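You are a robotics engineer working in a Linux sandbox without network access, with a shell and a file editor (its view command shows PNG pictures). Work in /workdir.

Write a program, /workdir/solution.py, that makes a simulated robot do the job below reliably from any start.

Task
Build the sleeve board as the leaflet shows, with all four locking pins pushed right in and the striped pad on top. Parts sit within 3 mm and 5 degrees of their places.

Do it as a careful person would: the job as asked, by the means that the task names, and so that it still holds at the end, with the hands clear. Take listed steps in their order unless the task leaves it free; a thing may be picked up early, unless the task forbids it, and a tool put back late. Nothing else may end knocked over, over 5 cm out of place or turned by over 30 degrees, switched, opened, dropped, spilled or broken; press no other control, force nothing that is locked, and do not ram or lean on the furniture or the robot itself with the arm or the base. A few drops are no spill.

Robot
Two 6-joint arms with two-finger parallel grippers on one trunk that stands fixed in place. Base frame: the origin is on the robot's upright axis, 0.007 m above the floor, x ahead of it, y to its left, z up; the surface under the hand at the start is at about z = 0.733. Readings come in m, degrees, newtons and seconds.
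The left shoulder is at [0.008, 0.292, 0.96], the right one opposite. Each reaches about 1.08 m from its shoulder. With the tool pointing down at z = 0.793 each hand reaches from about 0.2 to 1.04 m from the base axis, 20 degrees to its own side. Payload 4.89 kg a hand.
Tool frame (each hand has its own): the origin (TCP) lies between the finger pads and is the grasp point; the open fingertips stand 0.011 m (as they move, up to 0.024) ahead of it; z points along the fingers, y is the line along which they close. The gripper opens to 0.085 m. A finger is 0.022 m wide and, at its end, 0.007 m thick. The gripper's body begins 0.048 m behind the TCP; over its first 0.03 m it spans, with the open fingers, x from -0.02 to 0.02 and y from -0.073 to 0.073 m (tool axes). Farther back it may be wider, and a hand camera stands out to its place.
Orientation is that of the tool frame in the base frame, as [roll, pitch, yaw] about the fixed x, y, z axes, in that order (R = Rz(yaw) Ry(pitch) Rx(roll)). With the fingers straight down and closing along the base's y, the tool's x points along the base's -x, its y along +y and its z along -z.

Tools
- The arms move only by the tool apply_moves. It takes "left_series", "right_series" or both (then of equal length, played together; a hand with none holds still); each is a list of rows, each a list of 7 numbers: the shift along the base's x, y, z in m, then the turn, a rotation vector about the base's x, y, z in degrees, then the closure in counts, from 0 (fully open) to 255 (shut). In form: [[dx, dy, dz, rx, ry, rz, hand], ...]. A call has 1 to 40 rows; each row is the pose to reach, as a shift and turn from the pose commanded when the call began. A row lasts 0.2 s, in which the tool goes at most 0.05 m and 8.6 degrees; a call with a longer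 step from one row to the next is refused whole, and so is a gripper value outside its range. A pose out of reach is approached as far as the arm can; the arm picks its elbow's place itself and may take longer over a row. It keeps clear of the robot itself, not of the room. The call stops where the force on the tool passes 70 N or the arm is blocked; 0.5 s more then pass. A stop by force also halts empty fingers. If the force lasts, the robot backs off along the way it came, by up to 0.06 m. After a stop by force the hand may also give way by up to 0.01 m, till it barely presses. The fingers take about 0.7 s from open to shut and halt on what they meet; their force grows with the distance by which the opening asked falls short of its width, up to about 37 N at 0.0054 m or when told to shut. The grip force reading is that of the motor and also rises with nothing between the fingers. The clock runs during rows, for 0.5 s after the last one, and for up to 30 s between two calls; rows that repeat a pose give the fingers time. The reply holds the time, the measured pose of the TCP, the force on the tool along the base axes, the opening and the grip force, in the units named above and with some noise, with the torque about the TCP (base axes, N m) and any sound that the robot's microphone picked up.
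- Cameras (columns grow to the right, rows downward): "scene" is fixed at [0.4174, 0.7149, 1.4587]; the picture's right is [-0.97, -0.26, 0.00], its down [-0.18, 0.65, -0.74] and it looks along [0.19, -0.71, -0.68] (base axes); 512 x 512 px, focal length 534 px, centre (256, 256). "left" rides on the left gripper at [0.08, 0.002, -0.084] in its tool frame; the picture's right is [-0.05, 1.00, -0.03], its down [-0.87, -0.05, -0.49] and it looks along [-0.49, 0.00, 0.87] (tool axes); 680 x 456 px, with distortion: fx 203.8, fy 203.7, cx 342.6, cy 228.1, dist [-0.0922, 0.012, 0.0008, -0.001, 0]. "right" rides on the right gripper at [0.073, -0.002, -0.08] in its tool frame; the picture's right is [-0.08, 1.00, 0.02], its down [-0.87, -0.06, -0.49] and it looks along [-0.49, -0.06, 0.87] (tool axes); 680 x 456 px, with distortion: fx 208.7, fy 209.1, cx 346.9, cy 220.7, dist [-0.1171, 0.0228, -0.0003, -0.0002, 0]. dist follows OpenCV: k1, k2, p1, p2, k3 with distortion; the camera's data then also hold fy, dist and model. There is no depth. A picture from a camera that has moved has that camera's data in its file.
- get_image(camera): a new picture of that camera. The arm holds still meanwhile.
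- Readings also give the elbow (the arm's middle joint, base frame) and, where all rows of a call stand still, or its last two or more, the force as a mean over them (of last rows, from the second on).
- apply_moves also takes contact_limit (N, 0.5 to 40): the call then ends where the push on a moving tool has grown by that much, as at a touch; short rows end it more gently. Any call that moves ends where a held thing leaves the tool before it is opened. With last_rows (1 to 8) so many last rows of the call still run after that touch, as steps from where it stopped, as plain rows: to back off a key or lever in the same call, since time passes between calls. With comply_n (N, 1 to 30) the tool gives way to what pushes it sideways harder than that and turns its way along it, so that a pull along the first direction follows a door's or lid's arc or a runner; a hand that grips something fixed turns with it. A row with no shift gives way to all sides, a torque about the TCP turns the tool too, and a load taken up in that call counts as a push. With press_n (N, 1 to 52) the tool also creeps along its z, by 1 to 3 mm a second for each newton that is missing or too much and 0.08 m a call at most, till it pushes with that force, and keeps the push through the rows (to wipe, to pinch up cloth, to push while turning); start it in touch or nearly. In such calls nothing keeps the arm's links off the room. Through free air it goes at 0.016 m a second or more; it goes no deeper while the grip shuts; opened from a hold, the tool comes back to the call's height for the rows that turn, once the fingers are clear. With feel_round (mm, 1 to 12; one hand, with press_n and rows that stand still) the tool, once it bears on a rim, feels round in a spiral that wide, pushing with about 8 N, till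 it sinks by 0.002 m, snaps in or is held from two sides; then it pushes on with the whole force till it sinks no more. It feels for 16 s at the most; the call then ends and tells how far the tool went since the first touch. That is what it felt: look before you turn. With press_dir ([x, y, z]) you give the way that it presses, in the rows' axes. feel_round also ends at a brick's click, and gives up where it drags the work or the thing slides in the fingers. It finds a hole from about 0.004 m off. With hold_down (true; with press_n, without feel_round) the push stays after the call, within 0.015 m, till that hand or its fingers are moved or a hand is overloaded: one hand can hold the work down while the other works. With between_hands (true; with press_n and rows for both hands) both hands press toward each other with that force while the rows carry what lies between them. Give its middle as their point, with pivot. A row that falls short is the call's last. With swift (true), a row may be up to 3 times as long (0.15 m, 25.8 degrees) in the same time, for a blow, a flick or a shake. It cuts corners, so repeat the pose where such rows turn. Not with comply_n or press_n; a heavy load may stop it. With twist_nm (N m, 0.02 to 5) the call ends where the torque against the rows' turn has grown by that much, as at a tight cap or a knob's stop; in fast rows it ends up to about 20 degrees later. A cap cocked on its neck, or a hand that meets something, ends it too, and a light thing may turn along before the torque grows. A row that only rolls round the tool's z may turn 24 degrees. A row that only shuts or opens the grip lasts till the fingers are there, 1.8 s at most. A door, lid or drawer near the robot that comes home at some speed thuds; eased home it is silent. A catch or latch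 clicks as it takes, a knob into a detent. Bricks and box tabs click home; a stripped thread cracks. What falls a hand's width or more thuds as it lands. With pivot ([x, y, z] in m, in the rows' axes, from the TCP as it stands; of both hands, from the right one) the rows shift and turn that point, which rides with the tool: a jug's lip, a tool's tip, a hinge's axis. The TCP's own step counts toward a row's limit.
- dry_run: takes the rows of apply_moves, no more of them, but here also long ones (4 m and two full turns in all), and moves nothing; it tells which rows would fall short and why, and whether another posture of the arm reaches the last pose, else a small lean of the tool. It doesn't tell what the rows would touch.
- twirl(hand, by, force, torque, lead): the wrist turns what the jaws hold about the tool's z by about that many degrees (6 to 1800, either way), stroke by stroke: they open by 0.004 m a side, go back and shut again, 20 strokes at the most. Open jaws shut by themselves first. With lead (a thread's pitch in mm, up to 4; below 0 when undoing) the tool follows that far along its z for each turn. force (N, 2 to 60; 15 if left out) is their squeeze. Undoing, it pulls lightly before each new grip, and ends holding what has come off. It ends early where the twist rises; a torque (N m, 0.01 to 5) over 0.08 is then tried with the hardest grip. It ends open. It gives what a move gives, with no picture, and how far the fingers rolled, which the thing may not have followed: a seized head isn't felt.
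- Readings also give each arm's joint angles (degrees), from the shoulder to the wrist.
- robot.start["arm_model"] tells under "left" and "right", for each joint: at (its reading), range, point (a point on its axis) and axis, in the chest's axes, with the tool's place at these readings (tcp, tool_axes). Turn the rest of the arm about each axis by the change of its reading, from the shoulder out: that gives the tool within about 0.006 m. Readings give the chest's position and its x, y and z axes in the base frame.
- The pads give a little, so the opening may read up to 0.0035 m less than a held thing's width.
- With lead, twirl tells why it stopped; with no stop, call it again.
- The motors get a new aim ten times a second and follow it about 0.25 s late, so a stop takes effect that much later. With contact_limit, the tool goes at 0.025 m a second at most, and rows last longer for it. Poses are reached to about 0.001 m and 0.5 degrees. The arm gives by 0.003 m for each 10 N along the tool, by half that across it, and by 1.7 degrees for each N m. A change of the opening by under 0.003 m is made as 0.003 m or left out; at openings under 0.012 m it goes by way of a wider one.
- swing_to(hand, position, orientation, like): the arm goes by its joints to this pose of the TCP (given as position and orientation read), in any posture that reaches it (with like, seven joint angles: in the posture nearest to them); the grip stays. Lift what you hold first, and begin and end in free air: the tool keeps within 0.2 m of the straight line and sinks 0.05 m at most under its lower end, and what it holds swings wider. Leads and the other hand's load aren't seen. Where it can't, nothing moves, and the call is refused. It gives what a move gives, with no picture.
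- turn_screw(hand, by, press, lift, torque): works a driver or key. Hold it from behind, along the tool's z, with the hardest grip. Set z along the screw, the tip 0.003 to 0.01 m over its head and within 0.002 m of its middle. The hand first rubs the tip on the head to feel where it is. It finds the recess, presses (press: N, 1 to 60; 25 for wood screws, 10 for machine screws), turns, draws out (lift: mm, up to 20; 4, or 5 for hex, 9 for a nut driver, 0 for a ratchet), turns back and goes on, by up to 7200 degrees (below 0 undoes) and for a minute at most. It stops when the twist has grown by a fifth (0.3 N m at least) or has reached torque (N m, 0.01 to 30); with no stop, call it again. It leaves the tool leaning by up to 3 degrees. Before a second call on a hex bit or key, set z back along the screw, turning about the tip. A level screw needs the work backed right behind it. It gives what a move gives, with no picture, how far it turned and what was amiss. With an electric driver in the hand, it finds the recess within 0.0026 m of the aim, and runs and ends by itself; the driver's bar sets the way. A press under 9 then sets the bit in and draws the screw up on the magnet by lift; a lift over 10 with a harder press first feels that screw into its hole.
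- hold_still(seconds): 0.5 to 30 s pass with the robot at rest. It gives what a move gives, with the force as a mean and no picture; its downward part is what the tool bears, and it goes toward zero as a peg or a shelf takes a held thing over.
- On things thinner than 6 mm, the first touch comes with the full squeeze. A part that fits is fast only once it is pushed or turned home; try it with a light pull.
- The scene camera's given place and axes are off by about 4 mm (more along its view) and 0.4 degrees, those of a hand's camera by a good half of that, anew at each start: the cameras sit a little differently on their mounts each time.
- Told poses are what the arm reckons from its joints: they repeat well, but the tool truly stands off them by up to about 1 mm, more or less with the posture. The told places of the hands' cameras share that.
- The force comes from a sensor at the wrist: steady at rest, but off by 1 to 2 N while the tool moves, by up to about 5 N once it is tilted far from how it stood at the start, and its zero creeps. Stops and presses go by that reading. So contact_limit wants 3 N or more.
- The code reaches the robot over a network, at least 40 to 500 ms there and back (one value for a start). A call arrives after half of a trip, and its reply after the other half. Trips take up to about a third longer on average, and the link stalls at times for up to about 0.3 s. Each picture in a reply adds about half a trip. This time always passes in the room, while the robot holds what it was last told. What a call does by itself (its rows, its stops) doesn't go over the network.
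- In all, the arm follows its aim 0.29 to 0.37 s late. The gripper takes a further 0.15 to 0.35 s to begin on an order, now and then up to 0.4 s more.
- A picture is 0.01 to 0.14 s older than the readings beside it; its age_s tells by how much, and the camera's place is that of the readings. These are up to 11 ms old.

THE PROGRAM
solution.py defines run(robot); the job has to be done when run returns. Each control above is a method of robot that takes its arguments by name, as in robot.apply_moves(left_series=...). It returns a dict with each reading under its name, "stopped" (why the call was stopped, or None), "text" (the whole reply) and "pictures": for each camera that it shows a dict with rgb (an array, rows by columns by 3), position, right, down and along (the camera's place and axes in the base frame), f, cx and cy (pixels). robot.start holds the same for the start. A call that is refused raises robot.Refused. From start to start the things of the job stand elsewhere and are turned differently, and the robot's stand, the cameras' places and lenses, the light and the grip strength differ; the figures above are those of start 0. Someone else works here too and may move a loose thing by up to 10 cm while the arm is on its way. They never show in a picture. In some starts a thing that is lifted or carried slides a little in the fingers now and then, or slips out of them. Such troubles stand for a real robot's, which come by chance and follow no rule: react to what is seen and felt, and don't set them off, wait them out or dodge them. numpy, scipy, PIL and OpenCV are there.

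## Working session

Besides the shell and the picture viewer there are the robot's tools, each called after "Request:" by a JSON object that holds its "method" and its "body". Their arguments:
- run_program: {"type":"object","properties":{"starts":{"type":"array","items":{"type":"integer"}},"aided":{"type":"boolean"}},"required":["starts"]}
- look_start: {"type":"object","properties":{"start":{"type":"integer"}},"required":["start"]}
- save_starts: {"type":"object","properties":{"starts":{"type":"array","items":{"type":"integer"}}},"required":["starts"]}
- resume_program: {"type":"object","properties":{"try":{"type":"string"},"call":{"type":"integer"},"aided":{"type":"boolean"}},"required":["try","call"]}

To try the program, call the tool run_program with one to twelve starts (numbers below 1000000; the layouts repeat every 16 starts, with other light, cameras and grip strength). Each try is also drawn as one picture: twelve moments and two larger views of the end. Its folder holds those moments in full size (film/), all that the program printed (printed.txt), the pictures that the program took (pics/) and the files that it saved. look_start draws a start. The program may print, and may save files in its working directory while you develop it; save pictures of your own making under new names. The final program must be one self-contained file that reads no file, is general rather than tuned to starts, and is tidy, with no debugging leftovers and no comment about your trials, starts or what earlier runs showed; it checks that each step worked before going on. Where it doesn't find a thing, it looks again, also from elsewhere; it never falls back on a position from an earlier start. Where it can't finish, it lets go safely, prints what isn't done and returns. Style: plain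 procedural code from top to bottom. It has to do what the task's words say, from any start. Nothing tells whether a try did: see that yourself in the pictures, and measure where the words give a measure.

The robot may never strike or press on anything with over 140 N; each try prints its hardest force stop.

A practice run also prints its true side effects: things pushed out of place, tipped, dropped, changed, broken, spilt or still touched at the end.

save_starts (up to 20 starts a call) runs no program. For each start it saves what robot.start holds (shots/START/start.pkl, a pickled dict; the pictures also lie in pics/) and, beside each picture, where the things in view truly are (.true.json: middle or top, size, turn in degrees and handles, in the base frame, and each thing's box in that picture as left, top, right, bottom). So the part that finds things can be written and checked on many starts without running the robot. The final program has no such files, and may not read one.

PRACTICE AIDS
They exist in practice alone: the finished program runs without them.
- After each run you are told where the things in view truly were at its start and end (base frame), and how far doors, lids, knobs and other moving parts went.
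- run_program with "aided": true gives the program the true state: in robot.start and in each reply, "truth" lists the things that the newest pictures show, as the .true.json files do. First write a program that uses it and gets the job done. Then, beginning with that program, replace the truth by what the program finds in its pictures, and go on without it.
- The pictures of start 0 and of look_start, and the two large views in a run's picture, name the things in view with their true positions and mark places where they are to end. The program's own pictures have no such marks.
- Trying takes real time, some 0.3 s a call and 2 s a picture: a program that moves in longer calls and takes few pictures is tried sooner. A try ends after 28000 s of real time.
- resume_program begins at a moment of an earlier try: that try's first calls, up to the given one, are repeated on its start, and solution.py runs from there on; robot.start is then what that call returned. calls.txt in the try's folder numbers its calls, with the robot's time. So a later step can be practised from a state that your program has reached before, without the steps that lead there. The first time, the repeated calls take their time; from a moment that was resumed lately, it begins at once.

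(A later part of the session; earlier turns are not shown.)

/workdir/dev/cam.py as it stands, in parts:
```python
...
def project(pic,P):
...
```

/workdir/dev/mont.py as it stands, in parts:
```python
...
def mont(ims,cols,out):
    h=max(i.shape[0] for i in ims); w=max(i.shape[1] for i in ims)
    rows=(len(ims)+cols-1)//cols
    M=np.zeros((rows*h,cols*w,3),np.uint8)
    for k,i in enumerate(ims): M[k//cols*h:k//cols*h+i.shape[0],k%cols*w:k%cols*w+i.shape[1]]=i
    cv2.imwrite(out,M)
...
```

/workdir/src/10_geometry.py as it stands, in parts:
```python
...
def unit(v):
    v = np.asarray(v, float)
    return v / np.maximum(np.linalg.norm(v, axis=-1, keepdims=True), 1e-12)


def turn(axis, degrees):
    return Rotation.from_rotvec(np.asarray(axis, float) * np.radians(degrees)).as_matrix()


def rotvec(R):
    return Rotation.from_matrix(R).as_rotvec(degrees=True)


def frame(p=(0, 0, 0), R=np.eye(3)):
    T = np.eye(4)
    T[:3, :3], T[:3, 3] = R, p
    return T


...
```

View /workdir/v/a.png

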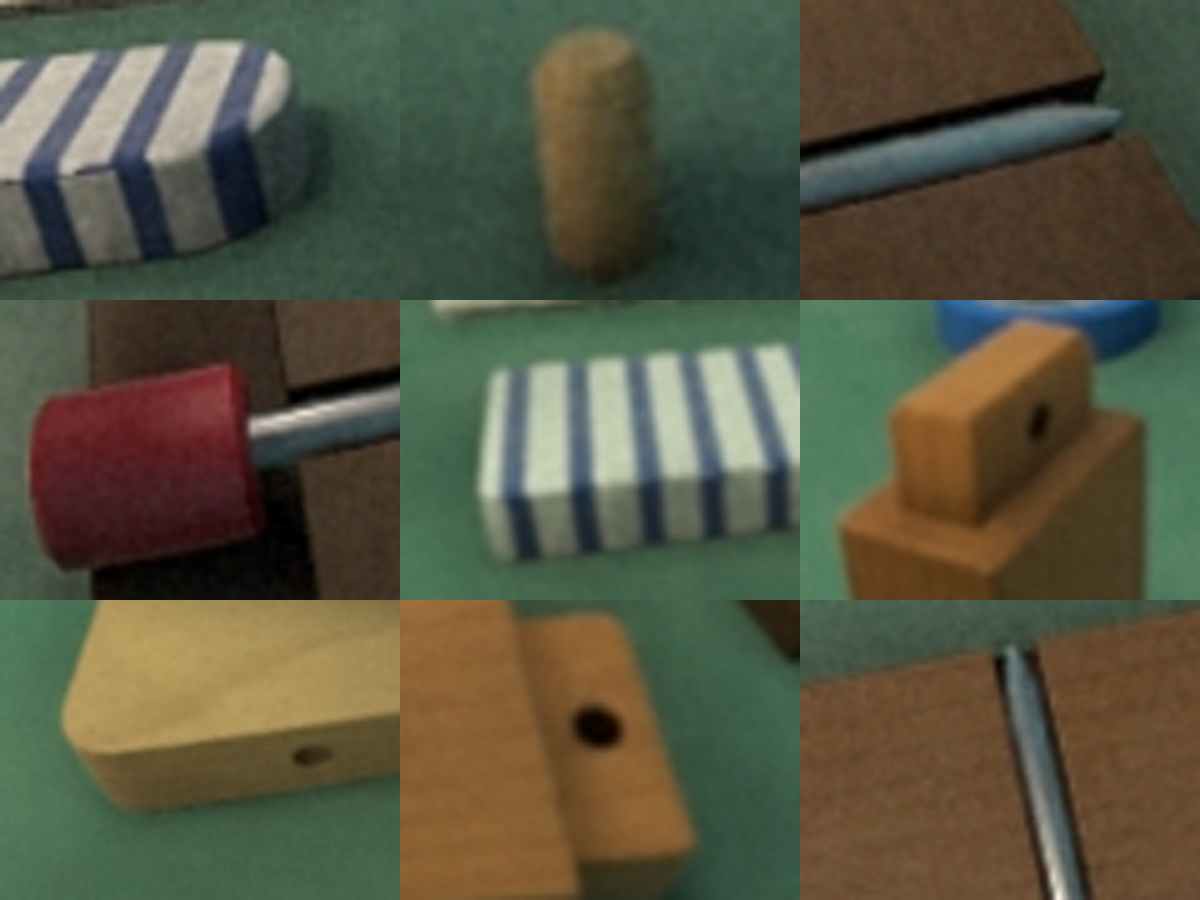

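```bash
cd /workdir && df -h . | tail -1 && python3 -c "
import pickle,cv2,numpy as np
L=pickle.load(open('runs/004_start14/log.pkl','rb')); print(np.abs(cv2.imread('runs/004_start14/pics/003_left.png')[...,::-1].astype(int)-L[0][2]['pictures']['left']['rgb']).max())"; ls runs/004_start14/pics | grep png | tr '\n' ' ' | cut -c1-300
cat > src/20_shapes.py <<'EOF'
# ---------------------------------------------------------------- the kit
# Sizes are those of a kit of scale 1; the scale of the kit at hand is measured.
# Boards have x from the slots to the far end and z up from their underside, posts have
# their origin midway between the tenons, pins and dowels have z along their axis.

SLOTS = (-0.145, -0.060)
DOWEL_HOLES = (-0.103, 0.100)
BASE_TOP, BASE_HALF_WIDTH, BOARD = 0.023, 0.045, 0.020
SHOULDER, TENON_END = 0.042, 0.062
ARM_LEVEL = BASE_TOP + 2 * SHOULDER
PIN_HEAD, PIN_LENGTH = 0.020, 0.080
DOWEL_HALF = 0.013


def arm_half_width(x):
    return 0.026 - 0.004 * x / 0.19


def box(xs, ys, zs):
    return np.array(list(itertools.product(xs, ys, zs)), float)


def ring(centre, a, b, radius, corners=16):
    t = np.arange(corners) * 2 * np.pi / corners
    return np.array(centre) + radius * (np.outer(np.cos(t), a) + np.outer(np.sin(t), b))


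def lathed(profile):
    return np.vstack([ring((0, 0, z), X, Y, radius, 20) for z, radius in profile])


def plank(half_widths, radii, zs, inset=0.0):
    """Corner points of a board with rounded corners; each pair is (slot end, far end)."""
    points = []
    for end, half_width, radius in zip((-1, 1), half_widths, radii):
        half_width -= end * radius * (half_widths[1] - half_widths[0]) / 0.38
        for t, side, z in itertools.product(np.linspace(0, np.pi / 2, 6), (-1, 1), zs):
            points.append((end * (0.19 - radius + (radius - inset) * np.cos(t)),
                           side * (half_width - radius + (radius - inset) * np.sin(t)), z))
    return np.array(points)


def make_shape(pieces, rims=()):
    """A shape from convex pieces and the rims of its holes, with samples along its edges."""
    hulls = [ConvexHull(piece) for piece in pieces]
    solids = [np.unique(hull.equations.round(6), axis=0) for hull in hulls]
    edges = []
    for hull, solid in zip(hulls, solids):
        for face, neighbours in enumerate(hull.neighbors):
            for corner, other in enumerate(neighbours):
                n1, n2 = hull.equations[face, :3], hull.equations[other, :3]
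                if other > face and n1 @ n2 < 0.9999:
                    a, b = hull.points[np.delete(hull.simplices[face], corner)]
                    edges.append((a, b, n1, n2, [s for s in solids if s is not solid]))
    for rim, normal in rims:
        edges += [(a, b, normal, normal, []) for a, b in zip(rim, np.roll(rim, 1, 0))]
    rows = []
    for a, b, n1, n2, others in edges:
        count = max(1, round(np.linalg.norm(b - a) / 0.0025))
        for t in (np.arange(count) + 0.5) / count:
            p = a + t * (b - a)
            if all((s[:, :3] @ p + s[:, 3]).max() > 1e-5 for s in others):
                rows.append([p, unit(b - a), n1, n2])
    points, along, n1, n2 = np.array(rows).transpose(1, 0, 2)
    corners = np.vstack(pieces)
    return dict(points=points, along=along, n1=n1, n2=n2, solids=solids, pieces=pieces,
                sharp=((n1 * n2).sum(1) < 0.6) | (n1 == n2).all(1), corners=corners,
                radius=np.linalg.norm(corners, axis=1).max())


def make_shapes():
    def slots(z):
        return [(box((x - 0.0204, x + 0.0204), (-0.0083, 0.0083), (z,))[[0, 1, 3, 2]], Z)
                for x in SLOTS]

    def cross_hole(x, half_width, z, radius):
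        return [(ring((x, side * half_width, z), X, Z, radius, 10), side * Y) for side in (-1, 1)]

    tenons = [np.vstack([box((-0.02, 0.02), (-0.008, 0.008), (up * SHOULDER, up * 0.058)),
                         box((-0.0186, 0.0186), (-0.0066, 0.0066), (up * TENON_END,))])
              for up in (-1, 1)]
    tenon_holes = cross_hole(0, 0.008, -0.0523, 0.0039) + cross_hole(0, 0.008, 0.0523, 0.0039)
    horns = [np.vstack([box((0.036,), (-0.016, 0.016), (up * 0.013, up * SHOULDER)),
                        box((0.100,), (-0.016, 0.016), (up * 0.031, up * SHOULDER))])
             for up in (-1, 1)]
    base_rims, arm_rims = slots(BASE_TOP), slots(BOARD)
    for x in SLOTS:
        base_rims += cross_hole(x, BASE_HALF_WIDTH, BASE_TOP - BOARD / 2, 0.0035)
        arm_rims += cross_hole(x, arm_half_width(x), BOARD / 2, 0.0035)
    arm_rims += [(ring((x, 0, BOARD), X, Y, 0.0064), Z) for x in DOWEL_HOLES]
    tapered = (0.030, 0.022), (0.006, 0.020)
    return dict(
        base=make_shape([plank((0.045, 0.045), (0.012, 0.012), (0.003, BASE_TOP))], base_rims),
        arm=make_shape([plank(*tapered, (0, BOARD))], arm_rims),
        pad=make_shape([np.vstack([plank(*tapered, (0, 0.017)), plank(*tapered, (BOARD,), 0.002)])]),
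        post=make_shape([box((-0.028, 0.028), (-0.016, 0.016), (-SHOULDER, SHOULDER))] + tenons,
                        tenon_holes),
        knee=make_shape([box((-0.028, 0.036), (-0.016, 0.016), (-SHOULDER, SHOULDER))]
                        + horns + tenons, tenon_holes),
        pin=make_shape([lathed([(0, 0.008), (PIN_HEAD, 0.008)]),
                        lathed([(PIN_HEAD, 0.003), (0.073, 0.003), (PIN_LENGTH, 0.001)])]),
        dowel=make_shape([lathed([(-DOWEL_HALF, 0.0044), (-0.0097, 0.006),
                                  (0.0097, 0.006), (DOWEL_HALF, 0.0044)])]),
        holder=make_shape([box((-0.0775, 0.0775), (-0.085, 0.085), (0, 0.025))]),
        rest=make_shape([box((-0.095, 0.095), (-0.017, 0.039), (0, 0.020)),
                         box((-0.095, 0.095), (-0.039, -0.017), (0, 0.004))]))


SHAPES = make_shapes()


EOF
cat > src/30_arms.py <<'EOF'
# ---------------------------------------------------------------- the arms

UPPER_ARM, FOREARM, WRIST_SIDE, WRIST_AHEAD, TOOL_LENGTH = 0.425, 0.392, 0.134, 0.100, 0.242
JOINT_LOW = np.array([-160, -80, 12, -60, 15, -171])
JOINT_HIGH = np.array([160, 108, 156, 267, 165, 171])
FULL_OPENING = 0.085
DOWN = np.diag([-1.0, 1.0, -1.0])


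def side_of(hand):
    return 1 if hand == "left" else -1


def other_hand(hand):
    return HANDS[hand == "left"]


def tool_pose(job, hand):
    reading = job["reading"]
    return frame(reading[hand + "_position"],
                 Rotation.from_euler("xyz", reading[hand + "_orientation"], degrees=True).as_matrix())


def tool_force(job, hand):
    return np.array(job["reading"][hand + "_force"])


def opening(job, hand):
    return job["reading"][hand + "_width"]


def pointing(yaw=0.0, lean=0.0):
    """Fingers down, leaning ahead (away from the camera) by lean, then turned by yaw."""
    return turn(Z, yaw) @ turn(Y, -lean) @ DOWN


def posture(job, hand, T):
    """Joint angles and link end points that bring the tool to T; None if it is out of reach."""
    mirror = np.array([1.0, -side_of(hand), 1.0])
    tool_x, tool_z = T[:3, 0] * mirror, T[:3, 2] * mirror
    wrist = (T[:3, 3] - job["shoulder"][hand]) * mirror - TOOL_LENGTH * tool_z
    spread = np.hypot(wrist[0], wrist[1])
    if spread < 1.5 * WRIST_SIDE:
        return None
    azimuth = np.arctan2(wrist[1], wrist[0]) - np.arcsin(WRIST_SIDE / spread)
    ahead = np.array([np.cos(azimuth), np.sin(azimuth), 0])
    across = np.array([-ahead[1], ahead[0], 0])
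    pitch = np.arctan2(tool_z @ ahead, -tool_z[2])
    link = np.cos(pitch) * ahead + np.sin(pitch) * Z
    knuckle = wrist - WRIST_AHEAD * link - WRIST_SIDE * across
    bend = (knuckle @ knuckle - UPPER_ARM ** 2 - FOREARM ** 2) / (2 * UPPER_ARM * FOREARM)
    if abs(bend) > 1:
        return None
    bend = np.arccos(bend)
    lift = (np.arctan2(knuckle @ ahead, knuckle[2])
            - np.arctan2(FOREARM * np.sin(bend), UPPER_ARM + FOREARM * np.cos(bend)))
    roll = np.arctan2(mirror[1] * (T[:3, 1] * mirror) @ link, -tool_x @ link)
    joints = np.degrees([azimuth, lift, bend, lift + bend + pitch,
                         np.arccos(np.clip(tool_z @ across, -1, 1)), roll])
    if (joints < JOINT_LOW).any() or (joints > JOINT_HIGH).any():
        return None
    elbow = UPPER_ARM * (np.sin(lift) * ahead + np.cos(lift) * Z)
    offset = WRIST_SIDE * across
    links = [(offset, elbow + offset), (elbow, knuckle), (knuckle, knuckle + offset),
             (knuckle + offset, wrist), (wrist, wrist + 0.07 * tool_z)]
    return joints, np.array(links) * mirror + job["shoulder"][hand]


def fingertip(width):
    """How far the fingertips stand ahead of the TCP at this opening."""
    return np.sqrt(0.057 ** 2 - (width / 2 - 0.006) ** 2) - 0.0328


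EOF
cat > dev/harness.py <<'EOF'


# ---- dev harness (not part of the final program)
import pickle as _pickle, traceback as _tb, time as _time
class _Rec:
    def __init__(s, robot):
        s._r = robot; s.start = robot.start; s.Refused = robot.Refused; s.log = [('start', {}, s._strip(robot.start))]; s.truth = robot.start.get('truth')
    def _strip(s, r):
        r = dict(r); r['pictures'] = {k: {a: b for a, b in v.items() if a != 'rgb'} for k, v in r.get('pictures', {}).items()}; return r
    def __getattr__(s, name):
        def call(**kw):
            try:
                r = getattr(s._r, name)(**kw)
            except s._r.Refused as e:
                s.log.append((name, kw, {'refused': str(e)})); print('REFUSED', name, e); raise
            s.log.append((name, kw, s._strip(r))); s.truth = r.get('truth', s.truth)
            return r
        return call
_run = run
def run(robot):
    global REC
    REC = rec = _Rec(robot); t0 = _time.time(); c0 = _time.process_time()
    try:
        _run(rec)
    finally:
        _pickle.dump(rec.log, open('rec.pkl', 'wb'))
        print('real %.0f s, cpu %.0f s' % (_time.time() - t0, _time.process_time() - c0))
EOF
cat > dev/exp1.py <<'EOF'
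def send(job,hand,T,grip=0,**kw):
    T0=tool_pose(job,hand); d=T[:3,3]-T0[:3,3]; rv=rotvec(T[:3,:3]@T0[:3,:3].T)
    n=int(max(1,np.ceil(np.linalg.norm(d)/.045),np.ceil(np.linalg.norm(rv)/8)))
    rows=[[*(d*k/n),*(rv*k/n),grip] for k in list(range(1,n+1))+[n]]
    job['reading']=job['robot'].apply_moves(**{hand+'_series':rows},**kw)
def run(robot):
    job=dict(robot=robot,reading=robot.start)
    job['shoulder']={h:np.array(robot.start['arm_model'][h]['point'][0])+robot.start['chest position'] for h in HANDS}
    send(job,'right',frame([.35,-.5,1.05],pointing()))
    err=0
    for h in HANDS:
        s=side_of(h)
        for x,y,yaw,lean in ((.40,.10,0,-10),(.68,.08,-30,0),(.70,.42,25,0),(.55,.40,-70,-10),(.35,.5,0,0)):
            T=frame([x,s*y,1.05],pointing(s*yaw,lean)); send(job,h,T); robot.get_image(camera=h)
            err=max(err,abs(posture(job,h,tool_pose(job,h))[0]-np.delete(job['reading'][h+'_joint angles'],2)).max())
    robot.get_image(camera='scene')
    print('ik err',err)
EOF
cat src/00* src/10* src/20* src/30* dev/exp1.py dev/harness.py > solution.py
```

```text
/dev/vda        252G  1.6G   80G   2% /
0
000_left.png 000_right.png 000_scene.png 003_left.png 005_left.png 008_left.png 010_left.png 013_left.png 015_left.png 017_left.png 020_left.png 022_left.png 024_left.png 027_left.png 029_left.png 032_left.png 034_left.png 036_left.png 039_left.png 041_left.png 044_left.png 046_left.png 048_left.png
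```

Request:
{"method": "run_program", "body": {"starts": [0,2,3,4,5,7,8,9], "aided": true}}

```text
start 0: the program ran to its end; ended at 34 s after 22 calls; force stops 0; side effects: none; picture: runs/006_start0/film.png
truly, at the start (base frame, m): base board middle [0.633, -0.068, 0.745], turned -87.0 degrees; straight post middle [0.519, 0.053, 0.799], turned 129.0 degrees; knee post middle [0.563, 0.299, 0.793], turned -90.0 degrees; arm board middle [0.751, -0.066, 0.743], turned -93.0 degrees; locking pin middle [0.745, -0.351, 0.751], turned -99.0 degrees; locking pin middle [0.736, -0.403, 0.751], turned -99.0 degrees; locking pin middle [0.728, -0.456, 0.751], turned -99.0 degrees; locking pin middle [0.72, -0.509, 0.751], turned -99.0 degrees; dowel middle [0.54, -0.095, 0.747], turned 176.0 degrees; dowel middle [0.497, -0.272, 0.747], turned 139.0 degrees; striped pad middle [0.863, -0.101, 0.743], turned -87.0 degrees; pin rest middle [0.733, -0.43, 0.743], turned -99.0 degrees; post holder middle [0.764, 0.281, 0.746], turned -97.0 degrees
truly, at the end (base frame, m): base board middle [0.633, -0.068, 0.745], turned -87.0 degrees; straight post middle [0.519, 0.053, 0.799], turned 129.0 degrees; knee post middle [0.563, 0.299, 0.793], turned -90.0 degrees; arm board middle [0.751, -0.066, 0.743], turned -93.0 degrees; locking pin middle [0.745, -0.351, 0.751], turned -99.0 degrees; locking pin middle [0.736, -0.403, 0.751], turned -99.0 degrees; locking pin middle [0.728, -0.456, 0.751], turned -99.0 degrees; locking pin middle [0.72, -0.509, 0.751], turned -99.0 degrees; dowel middle [0.54, -0.095, 0.747], turned 176.0 degrees; dowel middle [0.497, -0.272, 0.747], turned 139.0 degrees; striped pad middle [0.863, -0.101, 0.743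], turned -87.0 degrees
ik err 0.10317112240117865
real 19 s, cpu 0 s

start 2: the program ran to its end; ended at 35 s after 22 calls; force stops 0; side effects: none; picture: runs/006_start2/film.png
truly, at the start (base frame, m): base board middle [0.74, -0.002, 0.753], turned -80.0 degrees; straight post middle [0.652, 0.239, 0.805], turned 179.0 degrees; knee post middle [0.74, 0.569, 0.758], turned -112.0 degrees; arm board middle [0.872, -0.018, 0.752], turned -88.0 degrees; locking pin middle [0.709, -0.278, 0.759], turned -87.0 degrees; locking pin middle [0.713, -0.329, 0.759], turned -87.0 degrees; locking pin middle [0.716, -0.38, 0.759], turned -87.0 degrees; locking pin middle [0.719, -0.432, 0.759], turned -87.0 degrees; dowel middle [0.856, -0.398, 0.755], turned -102.0 degrees; dowel middle [0.83, -0.362, 0.755], turned 48.0 degrees; striped pad middle [0.952, 0.041, 0.752], turned -90.0 degrees; pin rest middle [0.715, -0.355, 0.752], turned -87.0 degrees; post holder middle [0.746, 0.374, 0.754], turned -93.0 degrees
truly, at the end (base frame, m): base board middle [0.74, -0.002, 0.753], turned -80.0 degrees; straight post middle [0.652, 0.239, 0.805], turned 179.0 degrees; knee post middle [0.74, 0.569, 0.758], turned -112.0 degrees; arm board middle [0.872, -0.018, 0.752], turned -88.0 degrees; locking pin middle [0.709, -0.278, 0.759], turned -87.0 degrees; locking pin middle [0.713, -0.329, 0.759], turned -87.0 degrees; locking pin middle [0.716, -0.38, 0.759], turned -87.0 degrees; locking pin middle [0.719, -0.432, 0.759], turned -87.0 degrees; dowel middle [0.856, -0.398, 0.755], turned -102.0 degrees; dowel middle [0.83, -0.362, 0.755], turned 48.0 degrees; striped pad middle [0.952, 0.041, 0.752], turned -90.0 degrees
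ik err 0.6862561030149266
real 20 s, cpu 0 s

start 3: the program ran to its end; ended at 33 s after 22 calls; force stops 0; side effects: none; picture: runs/006_start3/film.png
truly, at the start (base frame, m): base board middle [0.687, -0.016, 0.752], turned -96.0 degrees; straight post middle [0.884, 0.296, 0.8], turned -71.0 degrees; knee post middle [0.565, 0.287, 0.756], turned 69.0 degrees; arm board middle [0.942, 0.052, 0.75], turned 91.0 degrees; locking pin middle [0.703, -0.318, 0.757], turned -77.0 degrees; locking pin middle [0.713, -0.364, 0.757], turned -77.0 degrees; locking pin middle [0.724, -0.41, 0.757], turned -77.0 degrees; locking pin middle [0.734, -0.457, 0.757], turned -77.0 degrees; dowel middle [1.008, -0.163, 0.753], turned 117.0 degrees; dowel middle [0.687, -0.233, 0.753], turned 150.0 degrees; striped pad middle [0.833, 0.017, 0.75], turned -88.0 degrees; pin rest middle [0.719, -0.387, 0.75], turned -77.0 degrees; post holder middle [0.715, 0.387, 0.753], turned -127.0 degrees
truly, at the end (base frame, m): base board middle [0.687, -0.016, 0.752], turned -96.0 degrees; straight post middle [0.884, 0.296, 0.8], turned -71.0 degrees; knee post middle [0.565, 0.287, 0.756], turned 69.0 degrees; arm board middle [0.942, 0.052, 0.75], turned 91.0 degrees; locking pin middle [0.703, -0.318, 0.757], turned -77.0 degrees; locking pin middle [0.713, -0.364, 0.757], turned -77.0 degrees; locking pin middle [0.724, -0.41, 0.757], turned -77.0 degrees; locking pin middle [0.734, -0.457, 0.757], turned -77.0 degrees; dowel middle [1.008, -0.163, 0.753], turned 117.0 degrees; dowel middle [0.687, -0.233, 0.753], turned 150.0 degrees; striped pad middle [0.833, 0.017, 0.75], turned -88.0 degrees
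ik err 0.11779456183776915
real 19 s, cpu 0 s

start 4: the program ran to its end; ended at 35 s after 22 calls; force stops 0; side effects: none; picture: runs/006_start4/film.png
truly, at the start (base frame, m): base board middle [0.751, 0.05, 0.749], turned -87.0 degrees; straight post middle [0.653, 0.352, 0.799], turned 9.0 degrees; knee post middle [0.944, 0.522, 0.793], turned 99.0 degrees; arm board middle [0.865, 0.078, 0.747], turned -92.0 degrees; locking pin middle [0.767, -0.201, 0.754], turned -127.0 degrees; locking pin middle [0.737, -0.241, 0.754], turned -127.0 degrees; locking pin middle [0.707, -0.28, 0.754], turned -127.0 degrees; locking pin middle [0.677, -0.32, 0.754], turned -127.0 degrees; dowel middle [0.863, -0.283, 0.75], turned 173.0 degrees; dowel middle [0.806, -0.434, 0.75], turned -40.0 degrees; striped pad middle [0.985, -0.051, 0.747], turned -79.0 degrees; pin rest middle [0.723, -0.261, 0.747], turned -127.0 degrees
truly, at the end (base frame, m): base board middle [0.751, 0.05, 0.749], turned -87.0 degrees; straight post middle [0.653, 0.352, 0.799], turned 9.0 degrees; knee post middle [0.944, 0.522, 0.793], turned 99.0 degrees; arm board middle [0.865, 0.078, 0.747], turned -92.0 degrees; locking pin middle [0.767, -0.201, 0.754], turned -127.0 degrees; locking pin middle [0.737, -0.241, 0.754], turned -127.0 degrees; locking pin middle [0.707, -0.28, 0.754], turned -127.0 degrees; locking pin middle [0.677, -0.32, 0.754], turned -127.0 degrees; dowel middle [0.863, -0.283, 0.75], turned 173.0 degrees; dowel middle [0.806, -0.434, 0.75], turned -40.0 degrees; striped pad middle [0.985, -0.051, 0.747], turned -79.0 degrees
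ik err 0.11178303248117061
real 20 s, cpu 0 s

start 5: the program ran to its end; ended at 30 s after 22 calls; force stops 0; side effects: none; picture: runs/006_start5/film.png
truly, at the start (base frame, m): base board middle [0.407, 0.06, 0.749], turned -92.0 degrees; straight post middle [0.335, 0.337, 0.797], turned 104.0 degrees; knee post middle [0.584, 0.325, 0.753], turned 58.0 degrees; arm board middle [0.528, 0.076, 0.748], turned -89.0 degrees; locking pin middle [0.49, -0.24, 0.754], turned -43.0 degrees; locking pin middle [0.525, -0.272, 0.754], turned -43.0 degrees; locking pin middle [0.56, -0.304, 0.754], turned -43.0 degrees; locking pin middle [0.596, -0.337, 0.754], turned -43.0 degrees; dowel middle [0.326, -0.224, 0.75], turned -9.0 degrees; dowel middle [0.297, 0.027, 0.75], turned 27.0 degrees; striped pad middle [0.616, 0.045, 0.748], turned -84.0 degrees; pin rest middle [0.543, -0.287, 0.748], turned -43.0 degrees; sleeve board leaflet middle [0.805, 0.114, 0.874], turned -88.0 degrees; post holder middle [0.48, 0.444, 0.75], turned -106.0 degrees; tape measure middle [0.905, -0.414, 0.774], turned -72.0 degrees
truly, at the end (base frame, m): base board middle [0.407, 0.06, 0.749], turned -92.0 degrees; straight post middle [0.335, 0.337, 0.797], turned 104.0 degrees; knee post middle [0.584, 0.325, 0.753], turned 58.0 degrees; arm board middle [0.528, 0.076, 0.748], turned -89.0 degrees; locking pin middle [0.49, -0.24, 0.754], turned -43.0 degrees; locking pin middle [0.525, -0.272, 0.754], turned -43.0 degrees; locking pin middle [0.56, -0.304, 0.754], turned -43.0 degrees; locking pin middle [0.596, -0.337, 0.754], turned -43.0 degrees; dowel middle [0.326, -0.224, 0.75], turned -9.0 degrees; dowel middle [0.297, 0.027, 0.75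], turned 27.0 degrees; striped pad middle [0.616, 0.045, 0.748], turned -84.0 degrees; post holder middle [0.48, 0.444, 0.75], turned -106.0 degrees; pin rest middle [0.543, -0.287, 0.748], turned -43.0 degrees
ik err 0.11297850107941088
real 19 s, cpu 0 s

start 7: the program ran to its end; ended at 37 s after 22 calls; force stops 0; side effects: none; picture: runs/006_start7/film.png
truly, at the start (base frame, m): base board middle [0.619, 0.041, 0.76], turned -81.0 degrees; straight post middle [0.796, 0.296, 0.814], turned 55.0 degrees; knee post middle [0.474, 0.366, 0.808], turned 101.0 degrees; arm board middle [0.842, 0.019, 0.758], turned 90.0 degrees; locking pin middle [0.729, -0.236, 0.766], turned -97.0 degrees; locking pin middle [0.723, -0.29, 0.766], turned -97.0 degrees; locking pin middle [0.716, -0.343, 0.766], turned -97.0 degrees; locking pin middle [0.71, -0.397, 0.766], turned -97.0 degrees; dowel middle [0.587, -0.225, 0.762], turned -50.0 degrees; dowel middle [0.51, -0.282, 0.762], turned 135.0 degrees; striped pad middle [0.748, 0.033, 0.758], turned 94.0 degrees; post holder middle [0.615, 0.417, 0.761], turned -81.0 degrees; pin rest middle [0.721, -0.317, 0.758], turned -97.0 degrees; sleeve board leaflet middle [0.988, -0.005, 0.873], turned -88.0 degrees
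truly, at the end (base frame, m): base board middle [0.619, 0.041, 0.76], turned -81.0 degrees; straight post middle [0.796, 0.296, 0.814], turned 55.0 degrees; knee post middle [0.474, 0.366, 0.808], turned 101.0 degrees; arm board middle [0.842, 0.019, 0.758], turned 90.0 degrees; locking pin middle [0.729, -0.236, 0.766], turned -97.0 degrees; locking pin middle [0.723, -0.29, 0.766], turned -97.0 degrees; locking pin middle [0.716, -0.343, 0.766], turned -97.0 degrees; locking pin middle [0.71, -0.397, 0.766], turned -97.0 degrees; dowel middle [0.587, -0.225, 0.762], turned -50.0 degrees; dowel middle [0.51, -0.282, 0.762], turned 135.0 degrees; striped pad middle [0.748, 0.033, 0.758], turned 94.0 degrees; post holder middle [0.615, 0.417, 0.761], turned -81.0 degrees
ik err 0.12440873224164761
real 20 s, cpu 0 s

start 8: the program ran to its end; ended at 30 s after 22 calls; force stops 0; side effects: none; picture: runs/006_start8/film.png
truly, at the start (base frame, m): base board middle [0.558, 0.073, 0.752], turned 83.0 degrees; straight post middle [0.895, 0.312, 0.803], turned -12.0 degrees; knee post middle [0.456, 0.332, 0.797], turned -122.0 degrees; arm board middle [0.71, 0.066, 0.75], turned -80.0 degrees; locking pin middle [0.638, -0.266, 0.757], turned -74.0 degrees; locking pin middle [0.652, -0.314, 0.757], turned -74.0 degrees; locking pin middle [0.666, -0.363, 0.757], turned -74.0 degrees; locking pin middle [0.68, -0.412, 0.757], turned -74.0 degrees; dowel middle [0.878, -0.274, 0.753], turned 170.0 degrees; dowel middle [0.558, -0.207, 0.753], turned 121.0 degrees; striped pad middle [0.804, 0.056, 0.75], turned -87.0 degrees; pin rest middle [0.66, -0.339, 0.75], turned -74.0 degrees; post holder middle [0.647, 0.405, 0.753], turned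 138.0 degrees
truly, at the end (base frame, m): base board middle [0.558, 0.073, 0.752], turned 83.0 degrees; straight post middle [0.895, 0.312, 0.803], turned -12.0 degrees; knee post middle [0.456, 0.332, 0.797], turned -122.0 degrees; arm board middle [0.71, 0.066, 0.75], turned -80.0 degrees; locking pin middle [0.638, -0.266, 0.757], turned -74.0 degrees; locking pin middle [0.652, -0.314, 0.757], turned -74.0 degrees; locking pin middle [0.666, -0.363, 0.757], turned -74.0 degrees; locking pin middle [0.68, -0.412, 0.757], turned -74.0 degrees; dowel middle [0.878, -0.274, 0.753], turned 170.0 degrees; dowel middle [0.558, -0.207, 0.753], turned 121.0 degrees; striped pad middle [0.804, 0.056, 0.75], turned -87.0 degrees; post holder middle [0.647, 0.405, 0.753], turned 138.0 degrees
ik err 0.08936209075567092
real 18 s, cpu 0 s

start 9: the program ran to its end; ended at 32 s after 22 calls; force stops 0; side effects: none; picture: runs/006_start9/film.png
truly, at the start (base frame, m): base board middle [0.634, -0.066, 0.743], turned -81.0 degrees; straight post middle [0.512, 0.123, 0.797], turned -115.0 degrees; knee post middle [0.681, 0.351, 0.802], turned -105.0 degrees; arm board middle [0.738, -0.024, 0.742], turned -86.0 degrees; locking pin middle [0.512, -0.348, 0.749], turned -64.0 degrees; locking pin middle [0.535, -0.396, 0.749], turned -64.0 degrees; locking pin middle [0.559, -0.444, 0.749], turned -64.0 degrees; locking pin middle [0.582, -0.492, 0.749], turned -64.0 degrees; dowel middle [0.677, -0.357, 0.745], turned -65.0 degrees; dowel middle [0.508, -0.185, 0.745], turned 168.0 degrees; striped pad middle [0.839, -0.032, 0.742], turned -97.0 degrees; pin rest middle [0.548, -0.419, 0.742], turned -64.0 degrees; post holder middle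 [0.583, 0.289, 0.744], turned 64.0 degrees
truly, at the end (base frame, m): base board middle [0.634, -0.066, 0.743], turned -81.0 degrees; straight post middle [0.512, 0.123, 0.797], turned -115.0 degrees; knee post middle [0.681, 0.351, 0.802], turned -105.0 degrees; arm board middle [0.738, -0.024, 0.742], turned -86.0 degrees; locking pin middle [0.512, -0.348, 0.749], turned -64.0 degrees; locking pin middle [0.535, -0.396, 0.749], turned -64.0 degrees; locking pin middle [0.559, -0.444, 0.749], turned -64.0 degrees; locking pin middle [0.582, -0.492, 0.749], turned -64.0 degrees; dowel middle [0.677, -0.357, 0.745], turned -65.0 degrees; dowel middle [0.508, -0.185, 0.745], turned 168.0 degrees; striped pad middle [0.839, -0.032, 0.742], turned -97.0 degrees; pin rest middle [0.548, -0.419, 0.742], turned -64.0 degrees; post holder middle [0.583, 0.289, 0.744], turned 64.0 degrees
ik err 0.10920527341706077
real 19 s, cpu 0 s
```

```bash
cd /workdir
cat > dev/load.py <<'EOF'
import pickle, glob, cv2, numpy as np, os
def load(d):
    log=pickle.load(open(d+'/rec.pkl','rb'))
    files={c:sorted(glob.glob(f'{d}/pics/*_{c}.png'),key=lambda f:int(os.path.basename(f).split('_')[0])) for c in('left','right','scene')}
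    for name,kw,r in log:
        for c,p in r.get('pictures',{}).items():
            p['file']=files[c].pop(0); p['rgb']=cv2.imread(p['file'])[...,::-1].copy()
    return log
def source():
    return ''.join(open(f).read() for f in sorted(glob.glob('/workdir/src/*.py')))
EOF
python3 - <<'EOF'
import sys; sys.path.insert(0,'dev')
from load import *; from cam import *; from mont import mont
np.set_printoptions(precision=2,suppress=True,linewidth=200)
ims=[]
for s in (0,2,3,4,5,7,8,9):
    L=load(f'runs/006_start{s}'); P=[(c,p) for n,k,r in L[1:] for c,p in r.get('pictures',{}).items() if c!='scene']
    T={}
    for n,k,r in L:
        for t in r.get('truth',[]): T[t['name']]=t
    z=T['base board']['foot_top_z'][0]
    if s in(3,5): ims+= [P[i][1]['rgb'][::-1,::-1,::-1] for i in (0,7)]
    for vi in (0,6):
        p=P[vi][1]; out=[]
        for n in ('base board','arm board','straight post','post holder','pin rest','dowel','table'):
            if n=='table': c=np.array(T['dowel']['centre'])+[0,-.025,-.012]
            elif n in T: c=np.array(T[n]['centre'])
            else: continue
            u,v=project(p,c).round().astype(int)
            if 0<u<679 and 0<v<300: out.append(n[:4]+str(p['rgb'][v-1:v+2,u-1:u+2].mean((0,1)).astype(int)))
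        print(s,vi,*out)
mont(ims,2,'v/a.png')
EOF
```

```text
0 0 base[142 118  81] stra[91 59 35] dowe[156 135  86] tabl[ 87 120  92]
0 6 base[166 129  89] arm [154 118  78] stra[79 52 34] post[83 79 72] pin [74 52 32]
2 0
2 6 base[177 139 117] arm [162 126 105] stra[51 37 27] pin [71 49 43] dowe[113  97  85] tabl[44 60 58]
3 0 tabl[120 155 134]
3 6 base[219 171 118] post[120  81  68] pin [87 61 47] dowe[157 124  89] tabl[ 96 113 107]
4 0
4 6 base[183 136  87] arm [173 127  79] stra[58 43 27] post[95 71 60] pin [79 56 44] dowe[96 88 61] tabl[37 64 53]
5 0 base[168 138  90] arm [128 103  67] stra[92 70 38] post[103  81  58] pin [74 58 42] dowe[187 172 124] tabl[ 84 115  99]
5 6 base[176 138  97] arm [152 118  81] stra[53 41 20] post[87 64 47] pin [73 54 40]
7 0 dowe[180 164 102] tabl[114 163 145]
7 6 base[221 172 109] arm [206 156  92] stra[78 82 75] post[141 113  80] pin [84 62 47]
8 0 base[200 152  93] dowe[166 139  83] tabl[101 133  87]
8 6 base[218 161 112] arm [195 142  93] post[94 62 46] pin [85 50 38] dowe[181 142  97] tabl[ 84 106  79]
9 0 stra[86 58 42] post[25 28 28] pin [81 63 56] dowe[145 127  91] tabl[ 70 104  99]
9 6 base[158 149 105] arm [155 143  96] stra[64 51 36] post[106  95  83] pin [59 51 44] dowe[78 84 58] tabl[ 63 103  96]
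```

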